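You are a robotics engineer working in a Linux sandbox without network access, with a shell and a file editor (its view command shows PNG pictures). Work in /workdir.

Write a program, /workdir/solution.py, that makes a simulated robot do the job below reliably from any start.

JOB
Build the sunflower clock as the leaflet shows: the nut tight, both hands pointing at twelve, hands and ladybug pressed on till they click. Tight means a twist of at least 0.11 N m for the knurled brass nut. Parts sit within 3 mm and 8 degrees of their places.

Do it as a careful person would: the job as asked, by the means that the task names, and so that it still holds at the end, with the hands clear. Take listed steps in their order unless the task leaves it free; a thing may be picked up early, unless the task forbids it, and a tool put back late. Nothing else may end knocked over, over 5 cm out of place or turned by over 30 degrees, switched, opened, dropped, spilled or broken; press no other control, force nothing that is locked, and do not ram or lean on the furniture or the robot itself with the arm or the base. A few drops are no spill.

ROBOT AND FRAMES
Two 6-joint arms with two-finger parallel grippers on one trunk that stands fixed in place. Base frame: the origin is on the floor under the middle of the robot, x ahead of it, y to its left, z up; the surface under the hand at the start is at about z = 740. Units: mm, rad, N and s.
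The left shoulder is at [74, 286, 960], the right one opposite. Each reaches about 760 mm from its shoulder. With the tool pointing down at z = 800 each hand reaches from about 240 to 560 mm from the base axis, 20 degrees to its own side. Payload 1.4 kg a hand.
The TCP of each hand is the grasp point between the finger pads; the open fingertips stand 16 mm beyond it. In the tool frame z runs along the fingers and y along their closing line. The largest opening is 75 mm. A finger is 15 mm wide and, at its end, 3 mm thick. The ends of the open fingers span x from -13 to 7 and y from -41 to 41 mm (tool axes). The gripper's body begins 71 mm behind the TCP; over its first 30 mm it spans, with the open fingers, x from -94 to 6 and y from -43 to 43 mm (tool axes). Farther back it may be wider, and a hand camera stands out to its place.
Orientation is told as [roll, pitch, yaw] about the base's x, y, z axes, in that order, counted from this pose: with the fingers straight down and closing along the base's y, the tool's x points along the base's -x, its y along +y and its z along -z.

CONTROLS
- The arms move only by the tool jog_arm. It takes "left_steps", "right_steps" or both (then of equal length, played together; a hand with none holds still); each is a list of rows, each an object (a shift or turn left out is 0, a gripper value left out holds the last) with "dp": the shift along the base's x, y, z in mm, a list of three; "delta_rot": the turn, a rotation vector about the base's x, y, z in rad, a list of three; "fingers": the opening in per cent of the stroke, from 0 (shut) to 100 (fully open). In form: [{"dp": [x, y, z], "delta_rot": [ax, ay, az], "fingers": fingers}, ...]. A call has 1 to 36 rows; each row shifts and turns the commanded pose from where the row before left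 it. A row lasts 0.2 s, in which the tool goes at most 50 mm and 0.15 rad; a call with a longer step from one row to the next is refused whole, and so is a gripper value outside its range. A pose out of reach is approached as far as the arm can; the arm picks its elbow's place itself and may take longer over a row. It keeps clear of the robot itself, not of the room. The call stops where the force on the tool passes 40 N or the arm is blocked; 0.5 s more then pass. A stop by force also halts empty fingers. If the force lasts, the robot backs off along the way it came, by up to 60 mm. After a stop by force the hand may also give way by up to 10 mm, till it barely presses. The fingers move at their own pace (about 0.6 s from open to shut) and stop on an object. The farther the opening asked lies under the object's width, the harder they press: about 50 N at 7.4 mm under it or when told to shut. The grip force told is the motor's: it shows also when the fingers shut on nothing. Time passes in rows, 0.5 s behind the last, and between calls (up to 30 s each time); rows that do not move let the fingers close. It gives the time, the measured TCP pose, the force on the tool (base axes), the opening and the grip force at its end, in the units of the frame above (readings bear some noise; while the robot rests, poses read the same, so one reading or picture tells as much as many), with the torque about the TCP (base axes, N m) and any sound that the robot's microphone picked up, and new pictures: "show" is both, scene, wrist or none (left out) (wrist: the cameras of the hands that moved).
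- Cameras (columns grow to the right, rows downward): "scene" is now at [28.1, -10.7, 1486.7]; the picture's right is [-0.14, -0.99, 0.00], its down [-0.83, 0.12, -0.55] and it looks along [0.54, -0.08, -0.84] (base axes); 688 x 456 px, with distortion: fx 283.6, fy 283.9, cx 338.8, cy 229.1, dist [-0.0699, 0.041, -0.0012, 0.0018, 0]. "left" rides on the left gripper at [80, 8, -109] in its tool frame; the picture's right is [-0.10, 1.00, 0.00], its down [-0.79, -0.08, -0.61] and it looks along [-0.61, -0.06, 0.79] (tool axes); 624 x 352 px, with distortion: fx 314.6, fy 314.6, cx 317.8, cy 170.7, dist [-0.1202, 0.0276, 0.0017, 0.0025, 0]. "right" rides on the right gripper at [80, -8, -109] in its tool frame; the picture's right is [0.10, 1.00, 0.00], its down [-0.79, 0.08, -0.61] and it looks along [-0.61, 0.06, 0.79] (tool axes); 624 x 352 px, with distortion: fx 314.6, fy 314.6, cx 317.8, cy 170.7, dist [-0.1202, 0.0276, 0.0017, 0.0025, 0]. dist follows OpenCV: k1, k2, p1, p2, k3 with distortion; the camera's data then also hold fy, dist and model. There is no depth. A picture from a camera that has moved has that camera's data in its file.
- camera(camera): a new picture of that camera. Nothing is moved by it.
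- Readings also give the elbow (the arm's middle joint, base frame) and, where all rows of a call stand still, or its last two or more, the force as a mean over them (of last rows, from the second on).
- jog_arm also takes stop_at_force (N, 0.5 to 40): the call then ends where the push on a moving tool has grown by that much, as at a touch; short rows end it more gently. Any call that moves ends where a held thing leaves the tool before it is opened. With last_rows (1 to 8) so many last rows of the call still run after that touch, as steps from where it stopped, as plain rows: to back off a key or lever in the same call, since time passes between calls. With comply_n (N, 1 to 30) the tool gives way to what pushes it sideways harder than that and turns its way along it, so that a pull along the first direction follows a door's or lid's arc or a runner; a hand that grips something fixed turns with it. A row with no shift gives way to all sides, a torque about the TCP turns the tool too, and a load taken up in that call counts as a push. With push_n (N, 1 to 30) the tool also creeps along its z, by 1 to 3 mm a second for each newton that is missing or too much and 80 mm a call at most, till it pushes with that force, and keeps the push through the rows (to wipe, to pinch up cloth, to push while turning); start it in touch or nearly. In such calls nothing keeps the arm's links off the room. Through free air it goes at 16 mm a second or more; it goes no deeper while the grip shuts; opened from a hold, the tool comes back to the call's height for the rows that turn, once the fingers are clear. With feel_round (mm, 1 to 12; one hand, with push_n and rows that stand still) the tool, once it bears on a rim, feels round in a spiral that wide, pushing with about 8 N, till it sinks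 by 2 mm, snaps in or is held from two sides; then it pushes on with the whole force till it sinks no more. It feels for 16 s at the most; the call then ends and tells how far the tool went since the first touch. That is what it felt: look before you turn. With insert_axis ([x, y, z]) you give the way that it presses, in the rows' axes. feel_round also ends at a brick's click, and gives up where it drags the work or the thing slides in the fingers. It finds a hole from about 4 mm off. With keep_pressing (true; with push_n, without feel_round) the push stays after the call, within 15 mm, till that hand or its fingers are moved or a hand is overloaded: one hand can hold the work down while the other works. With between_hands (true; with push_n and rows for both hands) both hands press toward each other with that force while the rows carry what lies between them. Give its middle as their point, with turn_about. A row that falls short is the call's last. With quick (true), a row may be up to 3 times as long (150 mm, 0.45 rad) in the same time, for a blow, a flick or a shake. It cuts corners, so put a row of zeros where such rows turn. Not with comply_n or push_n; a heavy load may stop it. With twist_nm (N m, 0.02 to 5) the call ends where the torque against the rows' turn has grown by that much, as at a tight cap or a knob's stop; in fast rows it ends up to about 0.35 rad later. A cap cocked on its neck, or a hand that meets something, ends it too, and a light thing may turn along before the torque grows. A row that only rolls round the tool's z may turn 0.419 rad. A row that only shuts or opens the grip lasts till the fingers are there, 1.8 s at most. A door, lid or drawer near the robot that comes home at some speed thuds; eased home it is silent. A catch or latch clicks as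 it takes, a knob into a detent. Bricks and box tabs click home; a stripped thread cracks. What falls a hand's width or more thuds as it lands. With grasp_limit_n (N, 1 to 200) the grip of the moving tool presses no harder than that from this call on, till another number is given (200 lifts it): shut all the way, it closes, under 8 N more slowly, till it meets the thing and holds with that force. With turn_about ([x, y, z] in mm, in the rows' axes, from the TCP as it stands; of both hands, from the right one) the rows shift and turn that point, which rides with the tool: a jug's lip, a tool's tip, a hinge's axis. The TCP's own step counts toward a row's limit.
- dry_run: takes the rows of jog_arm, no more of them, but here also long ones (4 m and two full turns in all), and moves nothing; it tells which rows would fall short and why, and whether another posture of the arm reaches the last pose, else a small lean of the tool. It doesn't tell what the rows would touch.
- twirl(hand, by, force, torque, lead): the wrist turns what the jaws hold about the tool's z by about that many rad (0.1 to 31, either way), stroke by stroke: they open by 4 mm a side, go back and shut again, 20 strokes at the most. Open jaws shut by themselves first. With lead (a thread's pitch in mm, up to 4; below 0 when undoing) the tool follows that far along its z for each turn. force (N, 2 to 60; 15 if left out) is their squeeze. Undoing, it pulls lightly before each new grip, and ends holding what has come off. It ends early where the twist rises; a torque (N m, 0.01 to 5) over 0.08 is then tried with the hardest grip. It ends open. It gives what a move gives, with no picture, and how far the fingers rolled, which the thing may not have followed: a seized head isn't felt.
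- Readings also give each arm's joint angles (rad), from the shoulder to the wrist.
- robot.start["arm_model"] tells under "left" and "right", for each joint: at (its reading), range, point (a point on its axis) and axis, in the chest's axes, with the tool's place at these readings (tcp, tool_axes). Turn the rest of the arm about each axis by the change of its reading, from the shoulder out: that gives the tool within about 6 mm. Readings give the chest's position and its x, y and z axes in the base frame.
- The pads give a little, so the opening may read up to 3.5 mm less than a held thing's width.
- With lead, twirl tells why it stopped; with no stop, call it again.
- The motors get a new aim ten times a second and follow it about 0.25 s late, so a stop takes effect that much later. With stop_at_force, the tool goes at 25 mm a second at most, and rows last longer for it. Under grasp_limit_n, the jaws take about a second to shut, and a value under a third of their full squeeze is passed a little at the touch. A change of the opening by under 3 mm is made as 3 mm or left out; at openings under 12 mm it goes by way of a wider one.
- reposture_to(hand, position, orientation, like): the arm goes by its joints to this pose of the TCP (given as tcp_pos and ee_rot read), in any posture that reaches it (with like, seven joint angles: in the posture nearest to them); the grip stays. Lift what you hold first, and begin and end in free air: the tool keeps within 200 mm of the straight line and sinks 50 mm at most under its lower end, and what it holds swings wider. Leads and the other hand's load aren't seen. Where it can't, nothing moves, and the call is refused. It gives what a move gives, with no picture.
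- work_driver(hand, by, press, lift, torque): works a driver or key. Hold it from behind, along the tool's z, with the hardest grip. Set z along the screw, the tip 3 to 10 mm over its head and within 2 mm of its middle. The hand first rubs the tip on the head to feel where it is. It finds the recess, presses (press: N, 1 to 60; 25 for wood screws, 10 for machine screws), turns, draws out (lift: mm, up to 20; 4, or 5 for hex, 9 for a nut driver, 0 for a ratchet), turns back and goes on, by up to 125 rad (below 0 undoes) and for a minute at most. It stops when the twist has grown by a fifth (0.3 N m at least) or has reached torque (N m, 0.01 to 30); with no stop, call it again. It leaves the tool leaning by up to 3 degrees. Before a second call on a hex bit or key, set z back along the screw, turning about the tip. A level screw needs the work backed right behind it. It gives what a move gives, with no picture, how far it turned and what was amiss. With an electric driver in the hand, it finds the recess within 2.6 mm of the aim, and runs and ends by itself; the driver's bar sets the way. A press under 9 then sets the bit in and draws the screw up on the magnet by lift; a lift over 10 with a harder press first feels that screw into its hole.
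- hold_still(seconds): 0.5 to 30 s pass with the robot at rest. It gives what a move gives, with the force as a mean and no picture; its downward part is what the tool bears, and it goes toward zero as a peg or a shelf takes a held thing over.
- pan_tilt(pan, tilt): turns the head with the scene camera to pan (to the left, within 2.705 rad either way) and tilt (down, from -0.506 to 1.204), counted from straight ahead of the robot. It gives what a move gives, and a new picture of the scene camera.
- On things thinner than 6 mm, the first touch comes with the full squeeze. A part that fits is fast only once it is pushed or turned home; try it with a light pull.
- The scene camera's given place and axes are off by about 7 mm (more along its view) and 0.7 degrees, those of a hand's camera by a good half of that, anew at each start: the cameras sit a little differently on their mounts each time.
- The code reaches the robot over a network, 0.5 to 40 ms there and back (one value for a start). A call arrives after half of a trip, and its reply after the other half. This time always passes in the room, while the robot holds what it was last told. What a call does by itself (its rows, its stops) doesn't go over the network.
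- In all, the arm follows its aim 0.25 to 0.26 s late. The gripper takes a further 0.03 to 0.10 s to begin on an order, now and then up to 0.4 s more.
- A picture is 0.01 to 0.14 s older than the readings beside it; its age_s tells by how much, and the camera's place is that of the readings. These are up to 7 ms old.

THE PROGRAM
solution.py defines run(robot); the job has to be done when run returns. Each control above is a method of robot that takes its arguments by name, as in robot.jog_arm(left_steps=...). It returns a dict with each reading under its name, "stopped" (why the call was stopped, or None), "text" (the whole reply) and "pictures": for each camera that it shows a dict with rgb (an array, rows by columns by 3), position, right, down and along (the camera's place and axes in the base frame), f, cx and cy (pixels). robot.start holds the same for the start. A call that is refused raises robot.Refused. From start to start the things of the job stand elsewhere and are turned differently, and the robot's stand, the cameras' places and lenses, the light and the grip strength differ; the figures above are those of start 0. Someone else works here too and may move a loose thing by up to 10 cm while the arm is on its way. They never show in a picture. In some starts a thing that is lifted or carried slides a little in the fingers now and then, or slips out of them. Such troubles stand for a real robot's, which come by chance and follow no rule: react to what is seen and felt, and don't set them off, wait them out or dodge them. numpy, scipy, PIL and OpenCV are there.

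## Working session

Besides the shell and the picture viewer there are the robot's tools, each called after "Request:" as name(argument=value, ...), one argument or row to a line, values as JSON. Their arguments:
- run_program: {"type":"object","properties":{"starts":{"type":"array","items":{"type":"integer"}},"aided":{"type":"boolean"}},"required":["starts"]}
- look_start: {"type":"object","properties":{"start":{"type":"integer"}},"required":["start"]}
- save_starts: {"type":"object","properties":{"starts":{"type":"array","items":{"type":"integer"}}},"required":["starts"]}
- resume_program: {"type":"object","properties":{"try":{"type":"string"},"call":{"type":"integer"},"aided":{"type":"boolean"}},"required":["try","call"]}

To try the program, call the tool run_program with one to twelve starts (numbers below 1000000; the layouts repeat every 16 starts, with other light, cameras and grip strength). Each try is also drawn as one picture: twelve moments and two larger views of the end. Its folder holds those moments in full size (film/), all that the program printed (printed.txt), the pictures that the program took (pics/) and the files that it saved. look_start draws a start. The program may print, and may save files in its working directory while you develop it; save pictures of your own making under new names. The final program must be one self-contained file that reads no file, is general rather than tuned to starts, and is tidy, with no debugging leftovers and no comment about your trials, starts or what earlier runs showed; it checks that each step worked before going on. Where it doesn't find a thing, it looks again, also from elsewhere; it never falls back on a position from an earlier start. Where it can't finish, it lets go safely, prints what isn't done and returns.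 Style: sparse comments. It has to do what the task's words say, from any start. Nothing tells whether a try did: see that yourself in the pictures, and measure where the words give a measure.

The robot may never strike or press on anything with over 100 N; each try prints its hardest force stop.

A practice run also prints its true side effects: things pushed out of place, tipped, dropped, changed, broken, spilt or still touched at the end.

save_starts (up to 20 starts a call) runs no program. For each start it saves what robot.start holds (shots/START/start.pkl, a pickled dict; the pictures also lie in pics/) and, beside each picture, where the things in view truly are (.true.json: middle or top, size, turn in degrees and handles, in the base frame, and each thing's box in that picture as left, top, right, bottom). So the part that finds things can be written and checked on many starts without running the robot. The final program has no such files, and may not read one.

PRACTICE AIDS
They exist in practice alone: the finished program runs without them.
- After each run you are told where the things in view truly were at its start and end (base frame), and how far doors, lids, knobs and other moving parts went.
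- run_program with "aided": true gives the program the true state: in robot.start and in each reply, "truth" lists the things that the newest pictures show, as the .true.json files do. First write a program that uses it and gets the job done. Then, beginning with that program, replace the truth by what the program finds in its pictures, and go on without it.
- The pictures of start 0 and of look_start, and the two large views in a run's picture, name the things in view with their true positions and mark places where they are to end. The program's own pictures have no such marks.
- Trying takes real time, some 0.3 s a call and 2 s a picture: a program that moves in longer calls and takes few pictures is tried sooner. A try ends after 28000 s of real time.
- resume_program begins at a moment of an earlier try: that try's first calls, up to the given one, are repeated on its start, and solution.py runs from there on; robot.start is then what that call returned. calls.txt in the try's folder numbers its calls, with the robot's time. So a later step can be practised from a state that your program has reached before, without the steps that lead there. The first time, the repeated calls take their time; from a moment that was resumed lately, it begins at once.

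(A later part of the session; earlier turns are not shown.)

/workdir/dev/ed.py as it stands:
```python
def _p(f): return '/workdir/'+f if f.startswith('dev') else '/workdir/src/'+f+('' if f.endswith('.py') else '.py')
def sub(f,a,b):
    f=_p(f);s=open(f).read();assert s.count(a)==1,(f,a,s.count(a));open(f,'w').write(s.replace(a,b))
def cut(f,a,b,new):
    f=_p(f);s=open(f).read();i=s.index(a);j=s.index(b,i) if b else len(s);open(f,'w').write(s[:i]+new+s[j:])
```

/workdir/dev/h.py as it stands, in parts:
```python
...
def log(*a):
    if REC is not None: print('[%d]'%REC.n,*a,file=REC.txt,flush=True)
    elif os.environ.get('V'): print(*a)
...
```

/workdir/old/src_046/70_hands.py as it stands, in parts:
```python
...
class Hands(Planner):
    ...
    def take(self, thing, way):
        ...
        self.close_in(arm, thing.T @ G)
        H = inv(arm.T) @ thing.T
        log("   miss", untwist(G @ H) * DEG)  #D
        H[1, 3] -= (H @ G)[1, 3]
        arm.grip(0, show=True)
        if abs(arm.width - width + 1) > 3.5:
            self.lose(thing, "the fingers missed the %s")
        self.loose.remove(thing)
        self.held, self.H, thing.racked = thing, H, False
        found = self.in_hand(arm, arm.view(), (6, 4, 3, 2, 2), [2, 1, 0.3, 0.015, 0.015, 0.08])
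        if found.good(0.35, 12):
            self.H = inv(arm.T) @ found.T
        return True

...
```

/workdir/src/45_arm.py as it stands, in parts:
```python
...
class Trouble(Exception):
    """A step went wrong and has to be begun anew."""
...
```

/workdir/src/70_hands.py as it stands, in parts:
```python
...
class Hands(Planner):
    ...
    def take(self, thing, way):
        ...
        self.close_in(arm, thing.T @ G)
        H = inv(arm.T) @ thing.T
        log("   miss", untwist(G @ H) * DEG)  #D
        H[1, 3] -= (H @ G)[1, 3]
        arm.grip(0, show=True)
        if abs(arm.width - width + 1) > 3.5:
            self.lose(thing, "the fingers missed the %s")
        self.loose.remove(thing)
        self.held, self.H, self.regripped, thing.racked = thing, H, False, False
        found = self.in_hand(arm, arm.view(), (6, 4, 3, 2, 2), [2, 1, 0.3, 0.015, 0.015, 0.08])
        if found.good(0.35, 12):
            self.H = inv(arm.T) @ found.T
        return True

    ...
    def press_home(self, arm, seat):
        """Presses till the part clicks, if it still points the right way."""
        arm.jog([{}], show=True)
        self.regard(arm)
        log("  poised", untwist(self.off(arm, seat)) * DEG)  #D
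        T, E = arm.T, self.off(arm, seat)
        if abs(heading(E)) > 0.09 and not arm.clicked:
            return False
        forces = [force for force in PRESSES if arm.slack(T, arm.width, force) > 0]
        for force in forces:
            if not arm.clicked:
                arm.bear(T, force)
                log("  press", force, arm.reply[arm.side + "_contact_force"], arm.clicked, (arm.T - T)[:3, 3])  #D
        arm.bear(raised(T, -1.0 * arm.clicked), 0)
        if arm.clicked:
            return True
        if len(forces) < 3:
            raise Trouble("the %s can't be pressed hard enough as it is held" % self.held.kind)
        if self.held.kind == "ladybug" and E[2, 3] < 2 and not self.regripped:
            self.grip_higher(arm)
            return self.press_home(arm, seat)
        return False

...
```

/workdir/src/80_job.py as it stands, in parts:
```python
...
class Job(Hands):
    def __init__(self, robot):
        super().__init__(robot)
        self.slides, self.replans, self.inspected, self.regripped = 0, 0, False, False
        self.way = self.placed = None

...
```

```bash
cd /workdir && cat src/30_parts.py src/45_arm.py
```

```text
# ---------------------------------------------------------------- the kit
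# Each part's origin is on its underside, under its hole; x points to twelve or to its tip.

DECK, PEG_TOP, PEG_RING, BUG_PIN = 16.0, 27.0, 68.0, -172.0
RAIL, DIAL_STAND = 18.0, 24.0


def mirrored(half):
    half = np.array(half, float)
    return np.vstack([half * [1, -1], half[::-1]])


def keyed(half, cut):
    return np.array([[-half, -half], [half, -half], [half, half - cut], [half - cut, half], [-half, half]])


def rod(radius, z0, z1, bevel=0.0, x=0.0, n=16):
    return prism(circle(radius, n, (x, 0)), z0, z1, bevel)


def back_shape():
    boards = [circle(86.2, 48), rect(-183.4, -80, -10.4, 10.4), rect(-155.4, -134.6, -29.3, 29.3)]
    pegs = [turned(rect(-7, 7, -3, 3) + [PEG_RING, 0], k * math.pi / 6) for k in range(12)]
    pegs += [rect(-4.1, 4.1, -4.1, 4.1) + [-145, y] for y in (19, -19)]
    return Shape([("green", prism(b, 0, DECK, 0.4)) for b in boards]
                 + [("wood", prism(p, DECK, PEG_TOP, 0.9)) for p in pegs]
                 + [("pin", rod(2.6, DECK, 37, 0.6, 44, 10)), ("pin", rod(3, DECK, 23.5, 0.6, BUG_PIN, 12))])


def movement_shape():
    return Shape([("black", prism(keyed(28.2, 14.1), 0, 22, 1)), ("pin", rod(5.05, 22, 46.9, 0.8)),
                  ("white", rod(3.2, 46.9, 56.4, 0.4)), ("pin", rod(1.7, 56.4, 64.6, 0.6, n=10))])


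def petal_shape(colour):
    half = [(-11.9, 7.9), (5, 11.8), (16.7, 15.6), (26.4, 16.5), (37.1, 13.4), (47.5, 7), (54.4, 1.6)]
    return Shape([(colour, prism(mirrored(half), 0, 13.8, 1.8))],
                 [(colour, ring(rect(-7.25, 7.25, -3.2, 3.2), 13.8), "hole")])


def leaf_shape():
    half = [(-10.1, 8), (3.9, 11.5), (17.7, 17), (28, 18.1), (39.7, 14.5), (50.9, 7.5), (58.2, 1.7)]
    return Shape([("leaf", prism(mirrored(half), 0, 14, 1.8))],
                 [("leaf", ring(rect(-4.35, 4.35, -4.35, 4.35), 14), "hole")])


def dial_shape():
    return Shape([("brown", rod(78.2, 0, 5, 0.5, n=48)), ("brown", rod(20.5, 5, 14.7, n=24))],
                 [("brown", ring(circle(5.5, 16), 14.7), "hole")])


def nut_shape(foot):
    return Shape([("brass", rod(12.85, foot, 8.5, 0.5, n=24))], [("brass", ring(circle(5.1, 16), 8.5), "hole")], 1.2)


def hand_shape(colour, hub, hole, blade):
    return Shape([(colour, rod(hub, 0, 8.5, n=24)), (colour, prism(mirrored(blade), 0, 1.5))],
                 [(colour, ring(circle(hole, 12), 8.5), "hole")], 1.2)


def ladybug_shape():
    dome = [ring(circle(10.6 * math.cos(a)), 7.8 + 8.6 * math.sin(a)) for a in (0, 0.35, 0.7, 1.05, 1.35)]
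    head = [ring(circle(4.4 * math.cos(a), 12, (9.8, 0)), 5 + 4.4 * math.sin(a)) for a in (-1.2, -0.6, 0, 0.6, 1.2)]
    return Shape([("red", [ring(circle(10.6), 0)] + dome), ("black", head)], step=1.2)


def rack_shape():
    rails = [prism(rect(x - 2.7, x + 2.7, -58.5, 58.5), 7.7, RAIL) for x in (0, 33.3)]
    return Shape([("wood", p) for p in [prism(rect(-19.5, 78.3, -60.7, 60.7), 0, 7.7)] + rails])


SHAPES = {
    "back": back_shape(), "movement": movement_shape(), "orange petal": petal_shape("orange"),
    "yellow petal": petal_shape("yellow"), "leaf": leaf_shape(), "dial": dial_shape(), "nut": nut_shape(0),
    "hour hand": hand_shape("white", 7.9, 2.95, [(7, 2.65), (29, 5.4), (43, 0.95)]),
    "minute hand": hand_shape("red", 7.6, 1.7, [(7, 2.5), (45.2, 3.65), (66.5, 0.7)]),
    "ladybug": ladybug_shape(), "rack": rack_shape(),
}
# On the dial the nut's side mirrors the brown, and only its top shows.
NUT_TOP = nut_shape(7.7)
SPOTS = np.array([(x, s * y, z) for x, y, z in ((3.3, 3.75, 15.5), (-1.9, 7.1, 14.4), (-6.85, 3.25, 14.4)) for s in (1, -1)])
STAND = Shape([("wood", rod(58, 0, 5)), ("wood", rod(36, 5, DIAL_STAND))])
LEAFLET = Shape([("white", [ring(rect(0, 220, -215, 215), 0), ring(rect(110, 115, -215, 215), 280)])], step=100)
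ON_RACK = {"nut": flat(0, -44, RAIL), "hour hand": flat(0, 0, RAIL), "minute hand": flat(0, 42, RAIL)}


def petal_seat(hour):
    return flat(0, 0, 0, -hour * math.pi / 6) @ flat(PEG_RING, 0, DECK)


# The leaflet's steps: each kind with its seats on the back.
SEATS = {
    "movement": [flat(0, 0, 8)],
    "orange petal": [petal_seat(h) for h in range(12) if h % 3 == 0],
    "yellow petal": [petal_seat(h) for h in range(12) if h % 3],
    "leaf": [flat(-145, 19 * s, DECK, s * math.pi / 2) for s in (1, -1)],
    "dial": [flat(0, 0, 31)],
    "nut": [flat(0, 0, 46.8)],
    "hour hand": [flat(0, 0, 56.6)],
    "minute hand": [flat(0, 0, 65.8)],
    "ladybug": [flat(BUG_PIN, 0, DECK)],
}

KINDS = {NUT_TOP: "nut", **{shape: kind for kind, shape in SHAPES.items()}}


def seat_of(shape, T):
    return min(SEATS[KINDS[shape]], key=lambda seat: norm((seat - T)[:3, 3]))


# Heights at which a part that is off its mark comes to stand on its way down.
LEDGES = {
    "movement": [DECK], "orange petal": [PEG_TOP], "yellow petal": [PEG_TOP], "leaf": [PEG_TOP],
    "dial": [72.6, 64.4, 54.9, 37], "nut": [72.6, 64.4], "hour hand": [72.6, 64.4], "minute hand": [72.6],
    "ladybug": [23.5],
}
TIGHTEST = {"dial": 54.9, "nut": 64.4}
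# Small bright parts look this much nearer to the hand's camera than they are.
LOOMING = {"nut": 1.2, "hour hand": 0.6, "minute hand": 0.6, "ladybug": 0.6}
THREAD_START, THREAD_LENGTH, TIGHT = 53.9, 12 * math.pi, 0.11
SNAPS, PRESSES = ("hour hand", "minute hand", "ladybug"), (12, 17, 23, 30)

ENDS, SIDES = (0, math.pi), (math.pi / 2, -math.pi / 2)
ANY = tuple(k * math.pi / 6 for k in range(12))
ALONG = tuple(a + b for a in ENDS for b in (0, 0.55, -0.55))
ASKEW = tuple(a + b for a in ENDS for b in (0.85, -0.85))


def holds(yaws, x, z, width):
    """For each heading to take a part by: where the fingertips go (along x, above the underside) and its width there."""
    return dict.fromkeys(yaws, (x, z, width))


PETAL_HOLDS = {**holds(ENDS, 25, 2.5, 33), **holds(SIDES, 21.25, 2.5, 66.3)}
HOLDS = {
    "movement": holds(ANY[::3], 0, 10.5, 56.4), "orange petal": PETAL_HOLDS, "yellow petal": PETAL_HOLDS,
    "leaf": {**holds(ENDS, 26, 2.5, 36), **holds(SIDES, 24.05, 2.5, 68.3)}, "dial": holds(ANY, 0, 7, 41.5),
    "nut": holds(ANY, 0, 2.5, 25.7), "hour hand": holds(ALONG, 0, 2, 15.8), "minute hand": holds(ALONG, 0, 2, 15.5),
    "ladybug": {**holds(ALONG, 0, 3.5, 21), **holds(ASKEW, 0.5, 2, 22), **holds(SIDES, 1.8, 1.5, 24.5)},
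}
# Petals and leaves droop over the board's edge, this far from their holes.
BRINKS = {"orange petal": 18.0, "yellow petal": 18.0, "leaf": 10.0}


LEVER = np.array([420.0, 420.0, 300.0, 240.0, 170.0, 60.0])
WRIST = np.array([0, 0, 0, 1, 1, 1])


class Trouble(Exception):
    """A step went wrong and has to be begun anew."""


def tool_pose(reply, side):
    return pose(reply[side + "_tcp_pos"], Rotation.from_euler("xyz", reply[side + "_ee_rot"]).as_matrix() @ DOWN)


def stance(p, yaw, pitch=0.0):
    return pose(p, about(2, yaw) @ about(1, pitch) @ DOWN)


class Arm:
    """q is what the motors read, and aim is the pose that they are taken to be heading for.

    Other poses are true ones: they allow for an offset of each joint and a shift of the whole arm."""

    def __init__(self, robot, side):
        self.robot, self.side = robot, side
        self.chain = Chain(robot.start["arm_model"][side], np.array(robot.start["chest position"]))
        self.aim, self.doubt = tool_pose(robot.start, side), 0.5
        self.offset, self.shift, self.wear = np.zeros(6), np.zeros(3), np.ones(6)
        self.play, self.lag, self.pushing, self.clicked = 0.003, 0.0, 0.0, False
        self.parked, self.calibrated, self.wall = False, False, 500.0
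        self.q = self.chain.ik(tool_pose(robot.start, side))
        self.take(robot.start)
        self.mount = self.find_mount(robot.start["pictures"][side])

    def find_mount(self, pic):
        view = View(pic)
        given = inv(view.T) @ tool_pose(self.reply, self.side)
        hand = [(gripper(self.side, round(self.width, 1)), HERE)]
        found = fit(view, hand, given, [6, 4, 6, 0.005, 0.005, 0.005], reaches=(30, 25, 15, 10, 8, 5, 3, 2))
        return inv(found.T if found.good(0.4, 60) else given)

    def take(self, reply):
        q = self.chain.ik(pose(self.shift) @ tool_pose(reply, self.side))
        self.lag = float(np.clip(self.lag + (q[0] - self.q[0]) / self.play, -1, 1))
        self.reply, self.q, self.width = reply, q, reply[self.side + "_width"]
        self.clicked |= any(sound in str(reply.get("heard")) for sound in ("snap", "click"))

    def likely_shift(self, offset):
        """The shift that goes with these offsets, since the tool's place is read rightly at the arm's rest pose."""
        rest = self.chain.ik(stance(self.chain.base + [320, 0, 940], 0))
        return (self.chain.fk(rest) - self.chain.fk(rest + offset))[:3, 3]

    def correct(self, offset, shift):
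        self.chain.base, self.aim = self.chain.base + shift - self.shift, pose(shift - self.shift) @ self.aim
        self.offset, self.shift = offset, shift

    @property
    def joints(self):
        return self.q + self.offset - np.eye(6)[0] * self.play * self.lag

    @property
    def T(self):
        return self.chain.fk(self.joints)

    def toward(self, T):
        """True joints for T, as far as the arm follows without tilting the tool."""
        return self.chain.ik(T, 0.5 + self.offset[2])

    def friction(self, q):
        """By how much each joint trails its aim; the shoulder does so the more, the farther the arm reaches."""
        reach = norm((self.chain.fk(q)[:3, 3] - self.chain.base)[:2])
        return np.array([4.5, 0.031 * reach, 6.0, 3.5, 4.0, 3.5]) * 1e-3 * self.wear

    def bearing(self, p):
        return math.atan2(p[1] - self.chain.base[1], p[0] - self.chain.base[0])

    def points(self, opening):
        return gripper_points(self.side, float(min(75, math.ceil(opening))))

    def slack(self, T, opening=40, push=0.0):
        """How freely the arm takes the pose T; below zero it can't, or meets the wall or the plate that it stands on."""
        q = self.chain.ik(T) - self.offset
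        slack = self.chain.slack(q)
        if slack > 0 and T[0, 3] < 345:
            aim = self.chain.fk(q + self.chain.flex(q, -UP * push) if push else q)
            P = np.vstack([apply(U, self.points(opening)) for U in (T, pose(-self.shift) @ aim)])
            if ((P[:, 0] < 168) & (P[:, 2] < 854) & (np.abs(P[:, 1]) < 490)).any():
                return -1.0
        if slack > 0 and T[1, 3] > self.wall - 330:
            wrist = apply(T, [[-45, 0, -140], [-45, 0, -250]])
            if max(apply(T, self.points(opening))[:, 1].max() + 25, wrist[:, 1].max() + 75) > self.wall:
                return -1.0
        return slack

    def view(self):
        view = View(self.reply["pictures"][self.side], self.T @ self.mount)
        view.hand = [(gripper(self.side, round(self.width, 1)), inv(self.mount))]
        return view

    def jog(self, rows, show=False, **options):
        self.parked = False
        try:
            self.take(self.robot.jog_arm(**{self.side + "_steps": rows}, show="wrist" if show else "none", **options))
        except self.robot.Refused as refusal:
            raise Trouble("a move was refused: %s" % refusal) from None
        why = self.reply["stopped"] or next((key for key in self.reply if "out of reach" in key), None)
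        if why:
            self.aim, self.doubt, self.pushing = self.chain.fk(self.q), 1.0, 0.0
        return why

    def grip(self, opening, show=False):
        self.jog([{"fingers": min(100.0, opening / 0.75)}] + [{}] * show, show)

    def follow(self, path, opening=None, show=False, free=True, push=0.0, **options):
        """Runs through true joint angles, a row each, leading every joint by its friction and the push down.

        Gives why it was stopped; in free air a stop is trouble."""
        q0, steps = self.q, np.diff(np.vstack([self.joints, path]), axis=0)
        rows, way, lag, pushes = [], np.zeros(6), self.lag, np.broadcast_to(push, len(path))
        total, aim = np.abs(steps.sum(0)) * LEVER, self.aim
        for k, goal in enumerate(path):
            ahead = steps[k:k + 3].sum(0)
            way = np.where((np.abs(ahead) * LEVER > 0.3) | ((way == 0) & (total > 0.15)), np.sign(ahead), way)
            lag = way[0] or lag
            wanted = goal - self.offset + np.eye(6)[0] * self.play * lag
            lead = way * self.friction(goal) + (self.chain.flex(goal, -UP * pushes[k]) if pushes[k] else 0)
            T = self.chain.fk(np.clip(wanted + lead, self.chain.low, self.chain.high))
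            longest = 49 if free else 10
            n = math.ceil(max(norm(T[:3, 3] - aim[:3, 3]) / longest, norm(rotvec(T[:3, :3] @ aim[:3, :3].T)) / 0.148, 1))
            for left in range(n, 0, -1):
                dp = ((T[:3, 3] - aim[:3, 3]) / left).round(1)
                turn = (rotvec(T[:3, :3] @ aim[:3, :3].T) / left).round(4)
                aim = pose(aim[:3, 3] + dp, rot(turn) @ aim[:3, :3])
                rows.append({"dp": dp.tolist(), "delta_rot": turn.tolist()})
        if opening is not None:
            rows[0]["fingers"] = min(100.0, opening / 0.75)
        rows += [{}] * show
        for k in range(0, len(rows), 36):
            why = self.jog(rows[k:k + 36], show and k + 36 >= len(rows), **options)
            if why and free:
                raise Trouble("the %s arm was stopped: %s" % (self.side, why))
            if why:
                return why
        self.aim, self.pushing = aim, pushes[-1]
        if free:
            lead, friction = self.chain.ik(aim) - self.q, self.friction(self.q)
            went = np.where(way == 0, np.sign(self.q - q0), way)
            moved = (self.q - q0) * went > 0.003
            error = lead - np.where(moved, went * friction, np.clip(lead, -friction, friction))
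            self.aim = self.chain.fk(self.q + lead - error * self.doubt)
            if self.doubt < 1:
                self.wear = np.clip(self.wear + 0.1 * np.clip(error * way / friction, -0.7, 0.7), 0.5, 1.8)
            self.doubt = 1.0 if self.doubt == 1 and not moved[:4].all() else 0.5
        return None

    def straight(self, A, B, step=25.0):
        shift, turn = B[:3, 3] - A[:3, 3], rotvec(B[:3, :3] @ A[:3, :3].T)
        n = math.ceil(max(norm(shift) / step, norm(turn) / 0.1, 250 * abs(self.toward(B) - self.toward(A))[2] / step))
        return [self.toward(pose(A[:3, 3] + shift * s, rot(turn * s) @ A[:3, :3])) for s in np.arange(1, n + 1) / max(n, 1)]

    def arc(self, A, B):
        """From A to B by way of the joints, without sinking under the straight line or swinging out to the wall."""
        a, b = self.toward(A), self.toward(B)
        n = math.ceil(max(np.abs(b - a).max() / 0.135, abs(b[0] - a[0] - b[5] + a[5]) / 0.135,
                          (np.abs(b - a) * LEVER)[[0, 2]].max() / 42, norm(B[:3, 3] - A[:3, 3]) / 42, 1))
        path = []
        for s in np.arange(1, n + 1) / n:
            q = a + (b - a) * s
            P = self.chain.fk(q)
            P[2, 3] = A[2, 3] + (B[2, 3] - A[2, 3]) * s
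            P[1, 3] = min(P[1, 3], max(A[1, 3], B[1, 3], self.wall - 200))
            level = self.toward(P)
            path.append(level if self.chain.slack(level - self.offset) > 0 else q)
        return path

    def glide(self, path, **options):
        """Follows a path and eases into its end."""
        path = [self.joints] + path
        return self.follow(path[1:-1] + [0.3 * path[max(-2, -len(path))] + 0.7 * path[-1], path[-1]], **options)

    def line(self, T, step=25.0, **options):
        return self.glide(self.straight(self.T, T, step), **options)

    def trimmed(self, H, goal):
        """Joints that bring what is held at H to the goal's place and heading, with the turret and elbow at rest."""
        def miss(q):
            E = inv(goal) @ self.chain.fk(q) @ H
            return np.r_[E[:3, 3], heading(E)]

        q, moves = self.joints, np.eye(6)[[1, 3, 4, 5]]
        for _ in range(3):
            J = np.array([miss(q + 1e-4 * d) - miss(q) for d in moves]).T / 1e-4
            q = q - np.linalg.solve(J, miss(q)) @ moves
        return q

    def aim_at(self, H, goal, within):
        """Sets the wrist so that the shoulder alone will lower what is held at H to the goal; gives that last turn."""
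        for _ in range(5):
            error = self.trimmed(H, goal) - self.joints
            reach = np.abs(error * WRIST * LEVER)
            if reach.max() < within:
                break
            self.follow([self.joints + error * (reach > within / 2)])
        return max(0.0, (self.trimmed(H, goal) - self.joints)[1])

    def bear(self, T, force, rows=4, **options):
        """Stays at the pose T, in touch, and changes the push down."""
        pushes = np.r_[np.linspace(self.pushing, force, rows + 1)[1:], force]
        return self.follow([self.chain.ik(T)] * len(pushes), free=False, push=pushes, **options)
```

```bash
cd /workdir && cat dev/t68.py | head -40; python dev/t68.py 048_start135:550,551,558,559,560,569,576,584,591,601,608,618,644,645,646
```

```text
# zoom on the pinch: t68.py RUN calls
import sys,glob;sys.path.insert(0,'/workdir/dev');import rec,cv2,numpy as np
ims=[]
for spec in sys.argv[1:]:
    r,ns=spec.split(':');L=rec.load(glob.glob('/workdir/runs/'+r+'*')[0])
    for n,tag,name,kw,o in L:
        if name!='note' and str(n) in ns.split(','):
            for k,p in rec.unpack(o)['pictures'].items():
                im=cv2.rotate((255*(p['rgb'][:,:,::-1]/255.)**.6).astype(np.uint8),1)[150:270,250:370]
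                im=cv2.resize(im,None,fx=2.5,fy=2.5,interpolation=cv2.INTER_CUBIC);cv2.putText(im,r[-3:]+':%d'%n,(4,16),0,.55,(0,255,255),2);ims.append(im)
while len(ims)%6: ims.append(np.zeros_like(ims[0]))
cv2.imwrite('/workdir/view/s.png',np.vstack([np.hstack(ims[k:k+6]) for k in range(0,len(ims),6)]))
```

View /workdir/view/s.png

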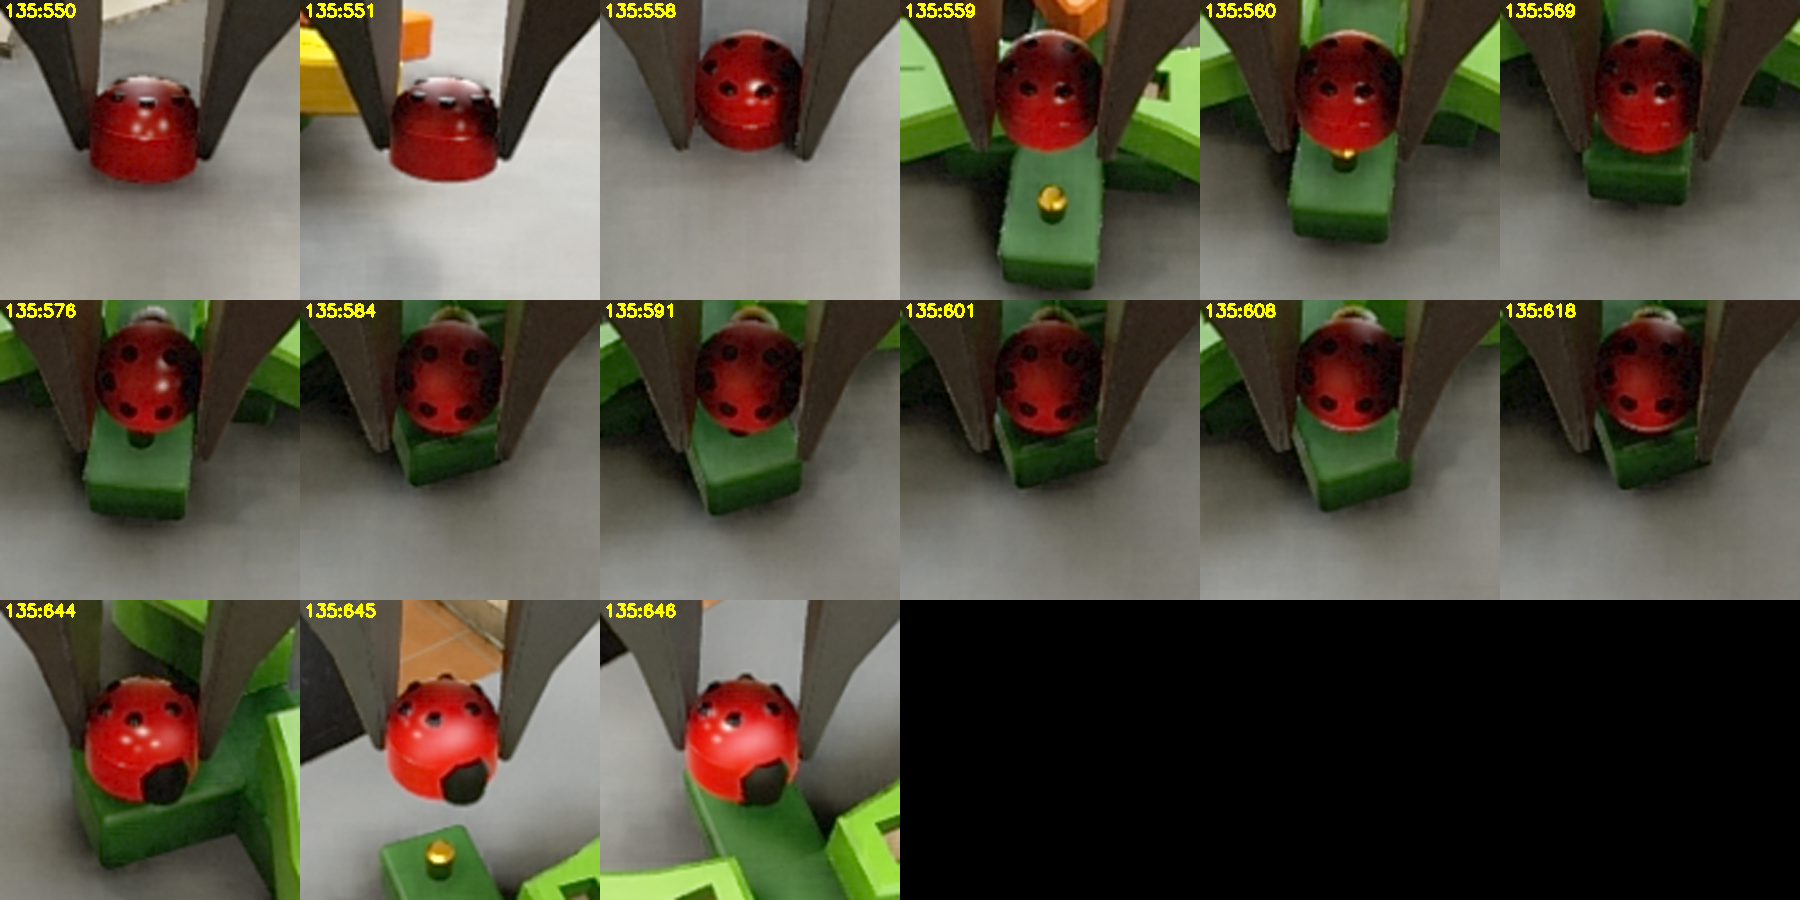

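```bash
cd /workdir && for d in runs/04[2-8]_*; do [ -f $d/log.txt ] || continue; python - "$d" <<'E'
import sys,re
d=sys.argv[1]
kind=None;out={}
for l in open(d+'/log.txt'):
    m=re.search(r'PLAN (\S+(?: hand)?)',l)
    if m: kind=m.group(1)
    m=re.search(r'press (\d+) \[.*?\] (True|False)',l)
    if m:
        if m.group(2)=='True': out.setdefault(kind,[]).append('C'+m.group(1))
        elif m.group(1)=='30': out.setdefault(kind,[]).append('x')
    if 'regripped' in l: out.setdefault(kind,[]).append('R')
    if 'TROUBLE' in l and kind in ('hour hand','minute hand','ladybug'): out.setdefault(kind,[]).append('T')
print(d[5:],' | '.join('%s: %s'%(k[:4],' '.join(v)) for k,v in out.items()))
E
done
```

```text
042_start80 
042_start81 
042_start82 
042_start83 
042_start84 
042_start85 
042_start86 
042_start87 
042_start88 
042_start89 
042_start90 
042_start91 
043_start105 hour: C17 | minu: C23 | lady: T C17
043_start107 hour: C23 | minu: C23 | lady: C23
044_start103 hour: C17 | minu: C23 | lady: T T T T T x x x x x x x x x x x x x x x x T
044_start111 hour: C17 | minu: C23 | lady: C17
044_start97 hour: C17 | minu: C17 | lady: x x x x C17
044_start99 hour: C12 | minu: C17 | lady: C23
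045_start112 hour: C17 | minu: C17 | lady: C17
045_start114 hour: C17 | minu: C17 | lady: C17
045_start117 hour: C17 | minu: C17 | lady: T C17
045_start118 hour: C17 | minu: C17 | lady: C23
046_start116 hour: C17 | minu: C17 | lady: T T T
046_start119 hour: C17 | minu: C23 | lady: C17
046_start120 hour: C23 | minu: C12 | lady: C23
046_start122 hour: x x x x x x x x x x x T x x x x x x x x x x x T x x x x x x x x x x x T
046_start124 hour: C23 | minu: C17 | lady: C23
046_start125 hour: C23 | minu: C17 | lady: C23
046_start126 hour: C17 | minu: x x C23 | lady: C23
046_start131 hour: C17 | minu: C17 | lady: x x x x x x C23
047_start122 hour: C23 | minu: C17 | lady: C17
048_start129 hour: C12 | minu: C17 | lady: C17
048_start132 hour: C23 | minu: C17 | lady: C23
048_start133 hour: C17 | minu: C23 | lady: C17
048_start134 hour: C17 | minu: C23 | lady: C23
048_start135 hour: C17 | minu: C23 | lady: x x x x R T C30
048_start137 hour: C17 | minu: C23 | lady: C23
048_start139 hour: C23 | minu: C23 | lady: C23
048_start147 hour: C23 | minu: C17 | lady: C23
```

```bash
cd /workdir && python - <<'E'
exec(open('/workdir/dev/ed.py').read())
sub('70_hands','''        if len(forces) < 3:
            raise Trouble("the %s can't be pressed hard enough as it is held" % self.held.kind)
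''','''        self.presses += 1
        if len(forces) < 3 or self.presses > 2:
            raise Trouble("the %s doesn't click as it is held" % self.held.kind)
''')
sub('70_hands','''        self.held, self.H, self.regripped, thing.racked = thing, H, False, False
''','''        self.held, self.H, thing.racked = thing, H, False
        self.presses, self.regripped = 0, False
''')
sub('80_job','''        self.slides, self.replans, self.inspected, self.regripped = 0, 0, False, False
''','''        self.slides = self.replans = self.presses = 0
        self.inspected = self.regripped = False
''')
E
cat src/10_geom.py src/20_vision.py src/25_hand.py
```

```text
import cmath
import collections
import contextlib
import functools
import itertools
import math

import cv2
import numpy as np
from scipy.optimize import least_squares, linear_sum_assignment
from scipy.spatial import ConvexHull
from scipy.spatial.transform import Rotation

TABLE = 740.0
DOWN = np.diag([-1.0, 1.0, -1.0])
UP = np.array([0.0, 0.0, 1.0])
HERE = np.eye(4)


# ---------------------------------------------------------------- geometry

def rot(v):
    return cv2.Rodrigues(np.asarray(v, float))[0]


def rotvec(R):
    return Rotation.from_matrix(R).as_rotvec()


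def pose(p=(0, 0, 0), R=None):
    T = np.eye(4)
    T[:3, 3] = p
    if R is not None:
        T[:3, :3] = R
    return T


def flat(x, y, z, yaw=0.0):
    return pose((x, y, z), rot([0, 0, yaw]))


def raised(T, h):
    return pose(T[:3, 3] + UP * h, T[:3, :3])


def levelled(T, z):
    return flat(T[0, 3], T[1, 3], z, heading(T))


def inv(T):
    return pose(-T[:3, :3].T @ T[:3, 3], T[:3, :3].T)


def apply(T, P):
    return np.asarray(P, float) @ T[:3, :3].T + T[:3, 3]


def twist(x):
    return pose(x[:3], rot(x[3:]))


def untwist(T):
    return np.r_[T[:3, 3], rotvec(T[:3, :3])]


def heading(T):
    return math.atan2(T[1, 0], T[0, 0])


def lean(T):
    return math.acos(min(1.0, max(-1.0, T[2, 2])))


def wrap(a):
    return (a + math.pi) % (2 * math.pi) - math.pi


def norm(v):
    return float(np.linalg.norm(v))


def unit(v):
    return v / (np.linalg.norm(v, axis=-1, keepdims=True) + 1e-12)


def circle(r, n=24, at=(0, 0)):
    a = np.arange(n) * 2 * math.pi / n
    return np.c_[np.cos(a), np.sin(a)] * r + at


def rect(x0, x1, y0, y1):
    return np.array([[x0, y0], [x1, y0], [x1, y1], [x0, y1]], float)


def turned(outline, a):
    return outline @ rot([0, 0, a])[:2, :2].T


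def inset(outline, d):
    e = unit(np.roll(outline, -1, 0) - outline)
    n1 = np.c_[-e[:, 1], e[:, 0]]
    n0 = np.roll(n1, 1, 0)
    return outline + d * (n0 + n1) / (1 + (n0 * n1).sum(1))[:, None]


def ring(outline, z):
    return np.c_[outline, np.full(len(outline), float(z))]


def prism(outline, z0, z1, bevel=0.0):
    if not bevel:
        return [ring(outline, z0), ring(outline, z1)]
    return [ring(outline, z0), ring(outline, z1 - bevel), ring(inset(outline, bevel), z1)]


# ---------------------------------------------------------------- pictures

def ramp(x, a, b):
    return np.clip((x - a) / (b - a), 0, 1)


def band(x, a, b, c, d):
    return ramp(x, a, b) * ramp(x, d, c)


# Membership in a colour class by hue, saturation and value (the table's value is 1).
COLOURS = {
    "green": lambda h, s, v: band(h, 72, 88, 150, 170) * ramp(s, 0.2, 0.45) * ramp(v, 0.05, 0.12),
    "leaf": lambda h, s, v: band(h, 66, 78, 112, 125) * ramp(s, 0.3, 0.6) * ramp(v, 0.15, 0.3),
    "yellow": lambda h, s, v: band(h, 30, 38, 62, 75) * ramp(s, 0.35, 0.65) * ramp(v, 0.3, 0.5),
    "orange": lambda h, s, v: band(h, 4, 11, 30, 42) * ramp(s, 0.35, 0.65) * ramp(v, 0.3, 0.5),
    "red": lambda h, s, v: band(h, -30, -15, 10, 22) * ramp(s, 0.35, 0.6) * ramp(v, 0.25, 0.45),
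    "wood": lambda h, s, v: band(h, 10, 22, 55, 80) * ramp(s, 0.1, 0.22) * ramp(v, 0.3, 0.55),
    "brass": lambda h, s, v: band(h, 15, 25, 58, 70) * ramp(s, 0.6, 0.8) * ramp(v, 0.2, 0.35),
    "pin": lambda h, s, v: band(h, 10, 20, 60, 76) * ramp(s, 0.4, 0.65),
    "brown": lambda h, s, v: band(h, -25, -8, 35, 50) * ramp(s, 0.18, 0.42) * ramp(v, 1.35, 1.0),
    "white": lambda h, s, v: ramp(s, 0.38, 0.18) * ramp(v, 0.6, 1.0),
    "black": lambda h, s, v: ramp(v, 0.75, 0.4),
    "dark": lambda h, s, v: ramp(np.log(v + 0.03), -0.2, -1.75),
    "bright": lambda h, s, v: ramp(s, 0.3, 0.18) * ramp(v, 1.2, 1.4),
    "table": lambda h, s, v: ramp(s, 0.3, 0.18) * ramp(v, 0.4, 0.6),
}
# A channel that is clipped was brighter still; the bright things here are warm in colour.
CLIPPED = np.array([0.2, 0.1, 0.0], np.float32)


class View:
    """A picture with its lens and the camera's pose T in the room."""

    def __init__(self, pic, T=None):
        self.K = np.array([[pic["f"], 0, pic["cx"]], [0, pic["fy"], pic["cy"]], [0, 0, 1]])
        self.dist = np.array(pic["dist"], float)
        given = pose(pic["position"], np.array([pic["right"], pic["down"], pic["along"]]).T)
        self.T = given if T is None else T
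        self.raw = pic["rgb"]
        self.size = np.array(self.raw.shape[1::-1])
        rgb = self.raw.astype(np.float32)
        few = rgb[::3, ::3].reshape(-1, 3)
        top = few.max(1)
        grey = (top - few.min(1) < 0.24 * top) & (top > 70) & (top < 225)
        table = np.median(few[grey], axis=0) if grey.sum() > 300 else np.array([135.0, 132.0, 128.0])
        rgb *= 1 + ramp(rgb, 245, 255) * CLIPPED
        self.rgb = cv2.GaussianBlur(rgb / table.astype(np.float32), (0, 0), 0.6)
        h, self.s, self.v = cv2.split(cv2.cvtColor(self.rgb, cv2.COLOR_RGB2HSV))
        self.h = np.where(h > 270, h - 360, h)
        self.maps, self.hand = {}, []

    def colour(self, name):
        if name not in self.maps:
            self.maps[name] = COLOURS[name](self.h, self.s, self.v).astype(np.float32)
        return self.maps[name]

    def pixels(self, X):
        """Pixels of points given in the camera's frame."""
        k1, k2, p1, p2, k3 = self.dist
        z = np.maximum(X[..., 2], 1.0)
        x, y = np.clip(X[..., 0] / z, -3, 3), np.clip(X[..., 1] / z, -3, 3)
        r = x * x + y * y
        g = 1 + r * (k1 + r * (k2 + r * k3))
        u = x * g + 2 * p1 * x * y + p2 * (r + 2 * x * x)
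        w = y * g + 2 * p2 * x * y + p1 * (r + 2 * y * y)
        return np.stack([u * self.K[0, 0] + self.K[0, 2], w * self.K[1, 1] + self.K[1, 2]], -1)

    def project(self, P):
        return self.pixels(apply(inv(self.T), P))

    def rays(self, uv):
        """Directions in the camera's frame, with a depth of 1."""
        uv = np.asarray(uv, float).reshape(-1, 1, 2)
        xy = cv2.undistortPointsIter(uv, self.K, self.dist, None, None, (1, 12, 0)).reshape(-1, 2)
        return np.c_[xy, np.ones(len(xy))]

    def masked(self):
        """Where the camera's own gripper fills the picture."""
        mask = np.zeros(self.v.shape, np.uint8)
        for shape, T in self.hand:
            X = apply(T, shape.points)
            for k in range(len(shape.colours)):
                mine = X[(shape.solid == k) & (np.hypot(X[:, 0], X[:, 1]) < 1.7 * X[:, 2])]
                if len(mine):
                    cv2.fillConvexPoly(mask, cv2.convexHull(self.pixels(mine).round().astype(np.int32)), 1)
        return cv2.dilate(mask, np.ones((7, 7), np.uint8))

    def within(self, uv, margin=0):
        return ((uv >= margin) & (uv <= self.size - 1 - margin)).all(-1)


def sample(image, uv):
    uv = uv.astype(np.float32)
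    return cv2.remap(image, uv[..., 0], uv[..., 1], cv2.INTER_LINEAR, borderMode=cv2.BORDER_REPLICATE)


class Shape:
    """Solids as (colour, rings from bottom to top), and holes as (colour, outline, colour inside)."""

    def __init__(self, solids, holes=(), step=2.0):
        self.colours = [c for c, _ in solids]
        self.corners = np.vstack([r for _, rings in solids for r in rings])
        self.blocks = [np.vstack(rings) for _, rings in solids]
        self.rims = [rim for _, rim, _ in holes]
        self.radius, self.top = np.linalg.norm(self.corners[:, :2], axis=1).max(), self.corners[:, 2].max()
        self.middle = (self.blocks[0].max(0) + self.blocks[0].min(0)) / 2
        self.bound = np.linalg.norm(self.corners - self.middle, axis=1).max()
        self.planes, self.balls, edges = [], [], []
        for k, (_, rings) in enumerate(solids):
            pts = np.vstack(rings)
            eq = ConvexHull(pts).equations
            self.planes.append(eq[np.unique(eq.round(3), axis=0, return_index=True)[1]])
            mid = (pts.max(0) + pts.min(0)) / 2
            self.balls.append((mid, np.linalg.norm(pts - mid, axis=1).max()))
            nxt = [np.roll(r, -1, 0) for r in rings]
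            sides = [unit(np.cross(b1 - a0, b0 - a1) * -1) for a0, a1, b0, b1 in zip(rings, nxt, rings[1:], nxt[1:])]
            sides = [s * np.sign((s * (r - r.mean(0))).sum()) for s, r in zip(sides, rings)]
            caps = [np.tile(unit(np.cross(r, n).sum(0)) * sign, (len(r), 1))
                    for r, n, sign in ((rings[0], nxt[0], -1), (rings[-1], nxt[-1], 1))]
            faces = [caps[0]] + sides + [caps[1]]
            for i, r in enumerate(rings):
                edges += [(*e, k, -1) for e in zip(r, nxt[i], faces[i], faces[i + 1])]
            for i, s in enumerate(sides):
                edges += [(*e, k, -1) for e in zip(rings[i], rings[i + 1], np.roll(s, 1, 0), s)]
        self.walls, self.starts = np.vstack(self.planes), np.cumsum([0] + [len(p) for p in self.planes[:-1]])
        self.holes = [(c, inner) for c, _, inner in holes]
        for j, (_, rim, _) in enumerate(holes):
            nxt = np.roll(rim, -1, 0)
            up = unit(np.cross(rim, nxt).sum(0))
            edges += [(a, b, up, np.cross(up, unit(b - a)), -1, j) for a, b in zip(rim, nxt)]
        a, b, n1, n2, solid, hole = (np.array(x) for x in zip(*edges))
        self.a, self.b = a, b  #D
        count = np.maximum(1, np.round(np.linalg.norm(b - a, axis=1) / step)).astype(int)
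        self.edge = np.repeat(np.arange(len(a)), count)
        self.t = np.concatenate([(np.arange(n) + 0.5) / n for n in count])[:, None]
        e = self.edge
        self.points = a[e] + (b - a)[e] * self.t
        self.along = unit(b - a)[e]
        self.weight = np.minimum(1.0, np.linalg.norm(b - a, axis=1) / step)[e]
        self.n1, self.n2, self.solid, self.hole = n1[e], n2[e], solid[e], hole[e]


def cast(rays, things, skip=None):
    """Depth and colour of what rays from the camera meet first; things are (shape, pose in the camera)."""
    depth = np.full(len(rays), np.inf)
    colour = np.full(len(rays), "", dtype="U8")
    length = (rays * rays).sum(1)
    for i, (shape, T) in enumerate(things):
        m = apply(T, shape.middle)
        if (m @ m - (rays @ m) ** 2 / length).min() > shape.bound ** 2:
            continue
        o, d = inv(T)[:3, 3], rays @ T[:3, :3]
        for k, (eq, (mid, radius)) in enumerate(zip(shape.planes, shape.balls)):
            m = mid - o
            near = m @ m - (d @ m) ** 2 / length < radius ** 2
            if i == 0 and skip is not None:
                near &= skip != k
            idx = np.flatnonzero(near)
            if not len(idx):
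                continue
            slope = d[idx] @ eq[:, :3].T
            t = -(eq[:, :3] @ o + eq[:, 3]) / np.where(np.abs(slope) < 1e-9, 1e-9, slope)
            enter = np.where(slope < -1e-9, t, -np.inf).max(1)
            leave = np.where(slope >= -1e-9, t, np.inf).min(1)
            hit = (enter < leave) & (enter > 0) & (enter < depth[idx])
            depth[idx[hit]] = enter[hit]
            colour[idx[hit]] = shape.colours[k]
    return depth, colour


def outline(view, shape, T, others, margin=2.5):
    """Visible outline samples of a shape at T (camera frame): indices, outward normals, colours within and without."""
    sight = inv(T)[:3, 3] - shape.points
    f1, f2 = (shape.n1 * sight).sum(1), (shape.n2 * sight).sum(1)
    idx = np.flatnonzero(np.where(shape.hole < 0, f1 * f2 < 0, f1 > 0.25 * np.linalg.norm(sight, axis=1)))
    X = apply(T, shape.points[idx])
    uv = view.pixels(X)
    keep = view.within(uv, 4) & (X[:, 2] > 20)
    idx, X, uv = idx[keep], X[keep], uv[keep]
    if not len(idx):
        return idx, uv, np.array([], "U8"), np.array([], "U8"), np.zeros(0)
    tangent = view.pixels(X + 0.5 * shape.along[idx] @ T[:3, :3].T) - uv
    span = np.linalg.norm(tangent, axis=1)
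    normal = unit(np.c_[tangent[:, 1], -tangent[:, 0]])
    hole = shape.hole[idx]
    out = np.where(hole[:, None] < 0, shape.n1[idx] + shape.n2[idx], shape.n2[idx])
    normal *= np.sign(((view.pixels(X + 0.5 * out @ T[:3, :3].T) - uv) * normal).sum(1))[:, None]
    inner = np.array([shape.colours[s] if h < 0 else shape.holes[h][0] for s, h in zip(shape.solid[idx], hole)], "U8")
    things = [(shape, T)] + list(others)
    skip = shape.solid[idx]
    depth, colour = cast(view.rays(np.r_[uv - margin * normal, uv + margin * normal]), things, np.r_[skip, skip])
    (d_in, d_out), (c_in, outer) = np.split(depth, 2), np.split(colour, 2)
    slack = X[:, 2] - 2.5 * margin * X[:, 2] / view.K[0, 0]
    outer = np.where(hole < 0, outer, np.array([shape.holes[h][1] if h >= 0 else "" for h in hole], "U8"))
    keep = ((d_in > slack) | ((c_in == inner) & (hole < 0))) & (d_out > slack) & (outer != inner)
    weight = shape.weight[idx] * np.minimum(1.0, span * 2 * X[:, 2] / view.K[0, 0]) ** 2
    return idx[keep], normal[keep], inner[keep], outer[keep], weight[keep]


def edges_near(view, uv, normal, inner, outer, reach):
    """Offset along each normal to the nearest edge with the right colour within, and its strength."""
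    s = np.arange(-reach - 3, reach + 3.01, 0.5)
    grid = uv[:, None] + s[None, :, None] * normal[:, None]
    member = np.zeros(grid.shape[:2], np.float32)
    for name in set(inner):
        rows = inner == name
        member[rows] = sample(view.colour({"black": "dark"}.get(name, name)), grid[rows])
    rgb = sample(view.rgb, grid)
    dark = outer == "hole"
    member[dark] = rgb[dark].max(2) / np.maximum(rgb[dark].max((1, 2)), 0.2)[:, None]
    drop = (member[:, 2:-10] + member[:, 4:-8] - member[:, 8:-4] - member[:, 10:-2]) / 2
    k = (drop * np.exp(-0.25 * (s[6:-6] / reach) ** 2)).argmax(1)
    n = np.arange(len(uv))
    strength, k = drop[n, k], k + 6
    within, without = rgb[n, k - 5], rgb[n, k + 5]
    # Judged across the part's own colour, its shading doesn't shift the edge.
    own = unit(within)
    vivid = ~dark & ~np.isin(inner, ("black", "brown", "white")) & ~np.isin(outer, ("black", "brown"))
    axis = without - within
    axis -= own * (own * axis).sum(1, keepdims=True) * np.where(vivid & (inner != "wood"), 0.85, 0.0)[:, None]
    line = (rgb * unit(axis)[:, None]).sum(2)
    slope = np.pad(line[:, 2:] - line[:, :-2], ((0, 0), (1, 1)))
    window = k[:, None] + np.arange(-4, 5)
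    j = window[n, slope[n[:, None], window].argmax(1)]
    a, b, c = slope[n, j - 1], slope[n, j], slope[n, j + 1]
    offset = s[j] + 0.5 * np.clip(0.5 * (a - c) / np.minimum(a - 2 * b + c, -1e-6), -1, 1)
    return offset, ramp(strength, 0.15, 0.5) * ramp(b, 0.01, 0.04)


class Fit:
    """A pose, how many outline samples should show at it, and how many of them do."""

    def __init__(self, T, total=0.0, count=0.0):
        self.T, self.total, self.count, self.share = T, total, count, count / max(total, 1e-9)

    def good(self, share=0.6, count=20):
        return self.share >= share and self.count >= count


def fit(view, parts, T, sigma, others=(), reaches=(8, 5, 3, 2, 2)):
    """Refines the pose T (camera frame) of a group of (shape, pose in the group) on its outlines.

    sigma is the doubt about the prior pose, in the group's own axes. Others may hide parts of it."""
    prior = T
    firm = 1 / np.asarray(sigma, float) ** 2
    P = drawn = None
    for reach in reaches:
        if P is None or np.abs(view.pixels(apply(T, P)) - drawn).mean() > 1.0:
            found = []
            for i, (shape, at) in enumerate(parts):
                rest = [(s, T @ a) for j, (s, a) in enumerate(parts) if j != i] + list(others)
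                idx, normal, inner, outer, weight = outline(view, shape, T @ at, rest)
                found.append((apply(at, shape.points[idx]), normal, inner, outer, weight))
            P, normal, inner, outer, weight = (np.concatenate(x) for x in zip(*found))
            if len(P) < 6:
                return Fit(T)
            drawn = view.pixels(apply(T, P))
        uv = view.pixels(apply(T, P))
        offset, strength = edges_near(view, uv, normal, inner, outer, reach)
        goal = (uv * normal).sum(1) + offset
        for scale in np.maximum(0.5, reach * np.array([0.6, 0.4, 0.25, 0.2])):
            here = (view.pixels(apply(T, P)) * normal).sum(1)
            J = np.stack([((view.pixels(apply(T @ twist(d), P)) * normal).sum(1) - here) / d.sum()
                          for d in np.diag([1e-2] * 3 + [1e-4] * 3)], 1)
            miss = goal - here
            w = weight * strength / (1 + (miss / scale) ** 2) ** 2 / max(1.0, scale) ** 2
            H = J.T @ (J * w[:, None])
            T = T @ twist(np.linalg.solve(H + np.diag(firm), J.T @ (w * miss) - firm * untwist(inv(prior) @ T)))
    return Fit(T, weight.sum(), weight[(np.abs(miss) < 1.2) & (strength > 0.3)].sum())


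def refine(view, parts, T, sigma, others=(), reaches=(8, 5, 3, 2, 2)):
    """As fit, with all poses in the room and the camera's own gripper in the way."""
    eye = inv(view.T)
    found = fit(view, parts, eye @ T, sigma, view.hand + [(s, eye @ U) for s, U in others], reaches)
    found.T = view.T @ found.T
    return found


def gap(points, things):
    """The least distance of points from things, given as (shape, pose); at most 30."""
    least = 30.0
    for shape, T in things:
        P = (points - T[:3, 3]) @ T[:3, :3]
        P = P[(np.hypot(P[:, 0], P[:, 1]) < shape.radius + least) & (P[:, 2] < shape.top + least)]
        if len(P):
            out = P @ shape.walls[:, :3].T + shape.walls[:, 3]
            least = min(least, np.maximum.reduceat(out, shape.starts, axis=1).min())
    return least


# ---------------------------------------------------------------- the gripper

SIDE = {"right": 1, "left": -1}
TIP = 16.0
# Sections of a finger: z, rear x, front x, inner y, outer y.
FINGER_END = [(-30, -46.5, 7, 2.3, 15.5), (-9.5, -26.8, 7, 0.6, 7.1), (TIP, -5.2, 7, 0, 2.75)]
FINGER_ROOTS = ([(-60.9, -66, 7, 1.7, 25.1), (-52.7, -60, 7, 1.7, 25.1)],
                [(-68.6, -66, 5.6, 2.7, 24.5), (-47.7, -56, 5.6, 2.7, 24.4)])


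@functools.lru_cache(maxsize=None)
def gripper(side, width):
    def span(x0, x1, y0, y1, sign):
        return rect(x0, x1, *sorted((sign * (width / 2 + y0), sign * (width / 2 + y1))))

    solids = [("black", prism(rect(-94, -0.9, -37.8, 37.8), -100, -68.9))]
    for sign, root, front in zip((SIDE[side], -SIDE[side]), FINGER_ROOTS, (-20, 5.7)):
        rings = [ring(span(*s[1:], sign), s[0]) for s in root + FINGER_END]
        solids += [("black", rings[:4]), ("black", rings[3:]),
                   ("black", prism(span(-94, front, -35, 20, sign), -72, -61.7))]
    return Shape(solids)


@functools.lru_cache(maxsize=None)
def gripper_points(side, width):
    """Points on the gripper and its camera, dense on the fingers' ends."""
    P = gripper(side, width).points
    box = np.array(list(itertools.product((-21, 0, 8), (-21, 0, 21), (-23, 0))))
    camera = box @ rot([0, -0.657, 0]).T + [80, -8 * SIDE[side], -109]
    return np.vstack([P[P[:, 2] > -25][::2], P[P[:, 2] <= -25][::9], camera])
```

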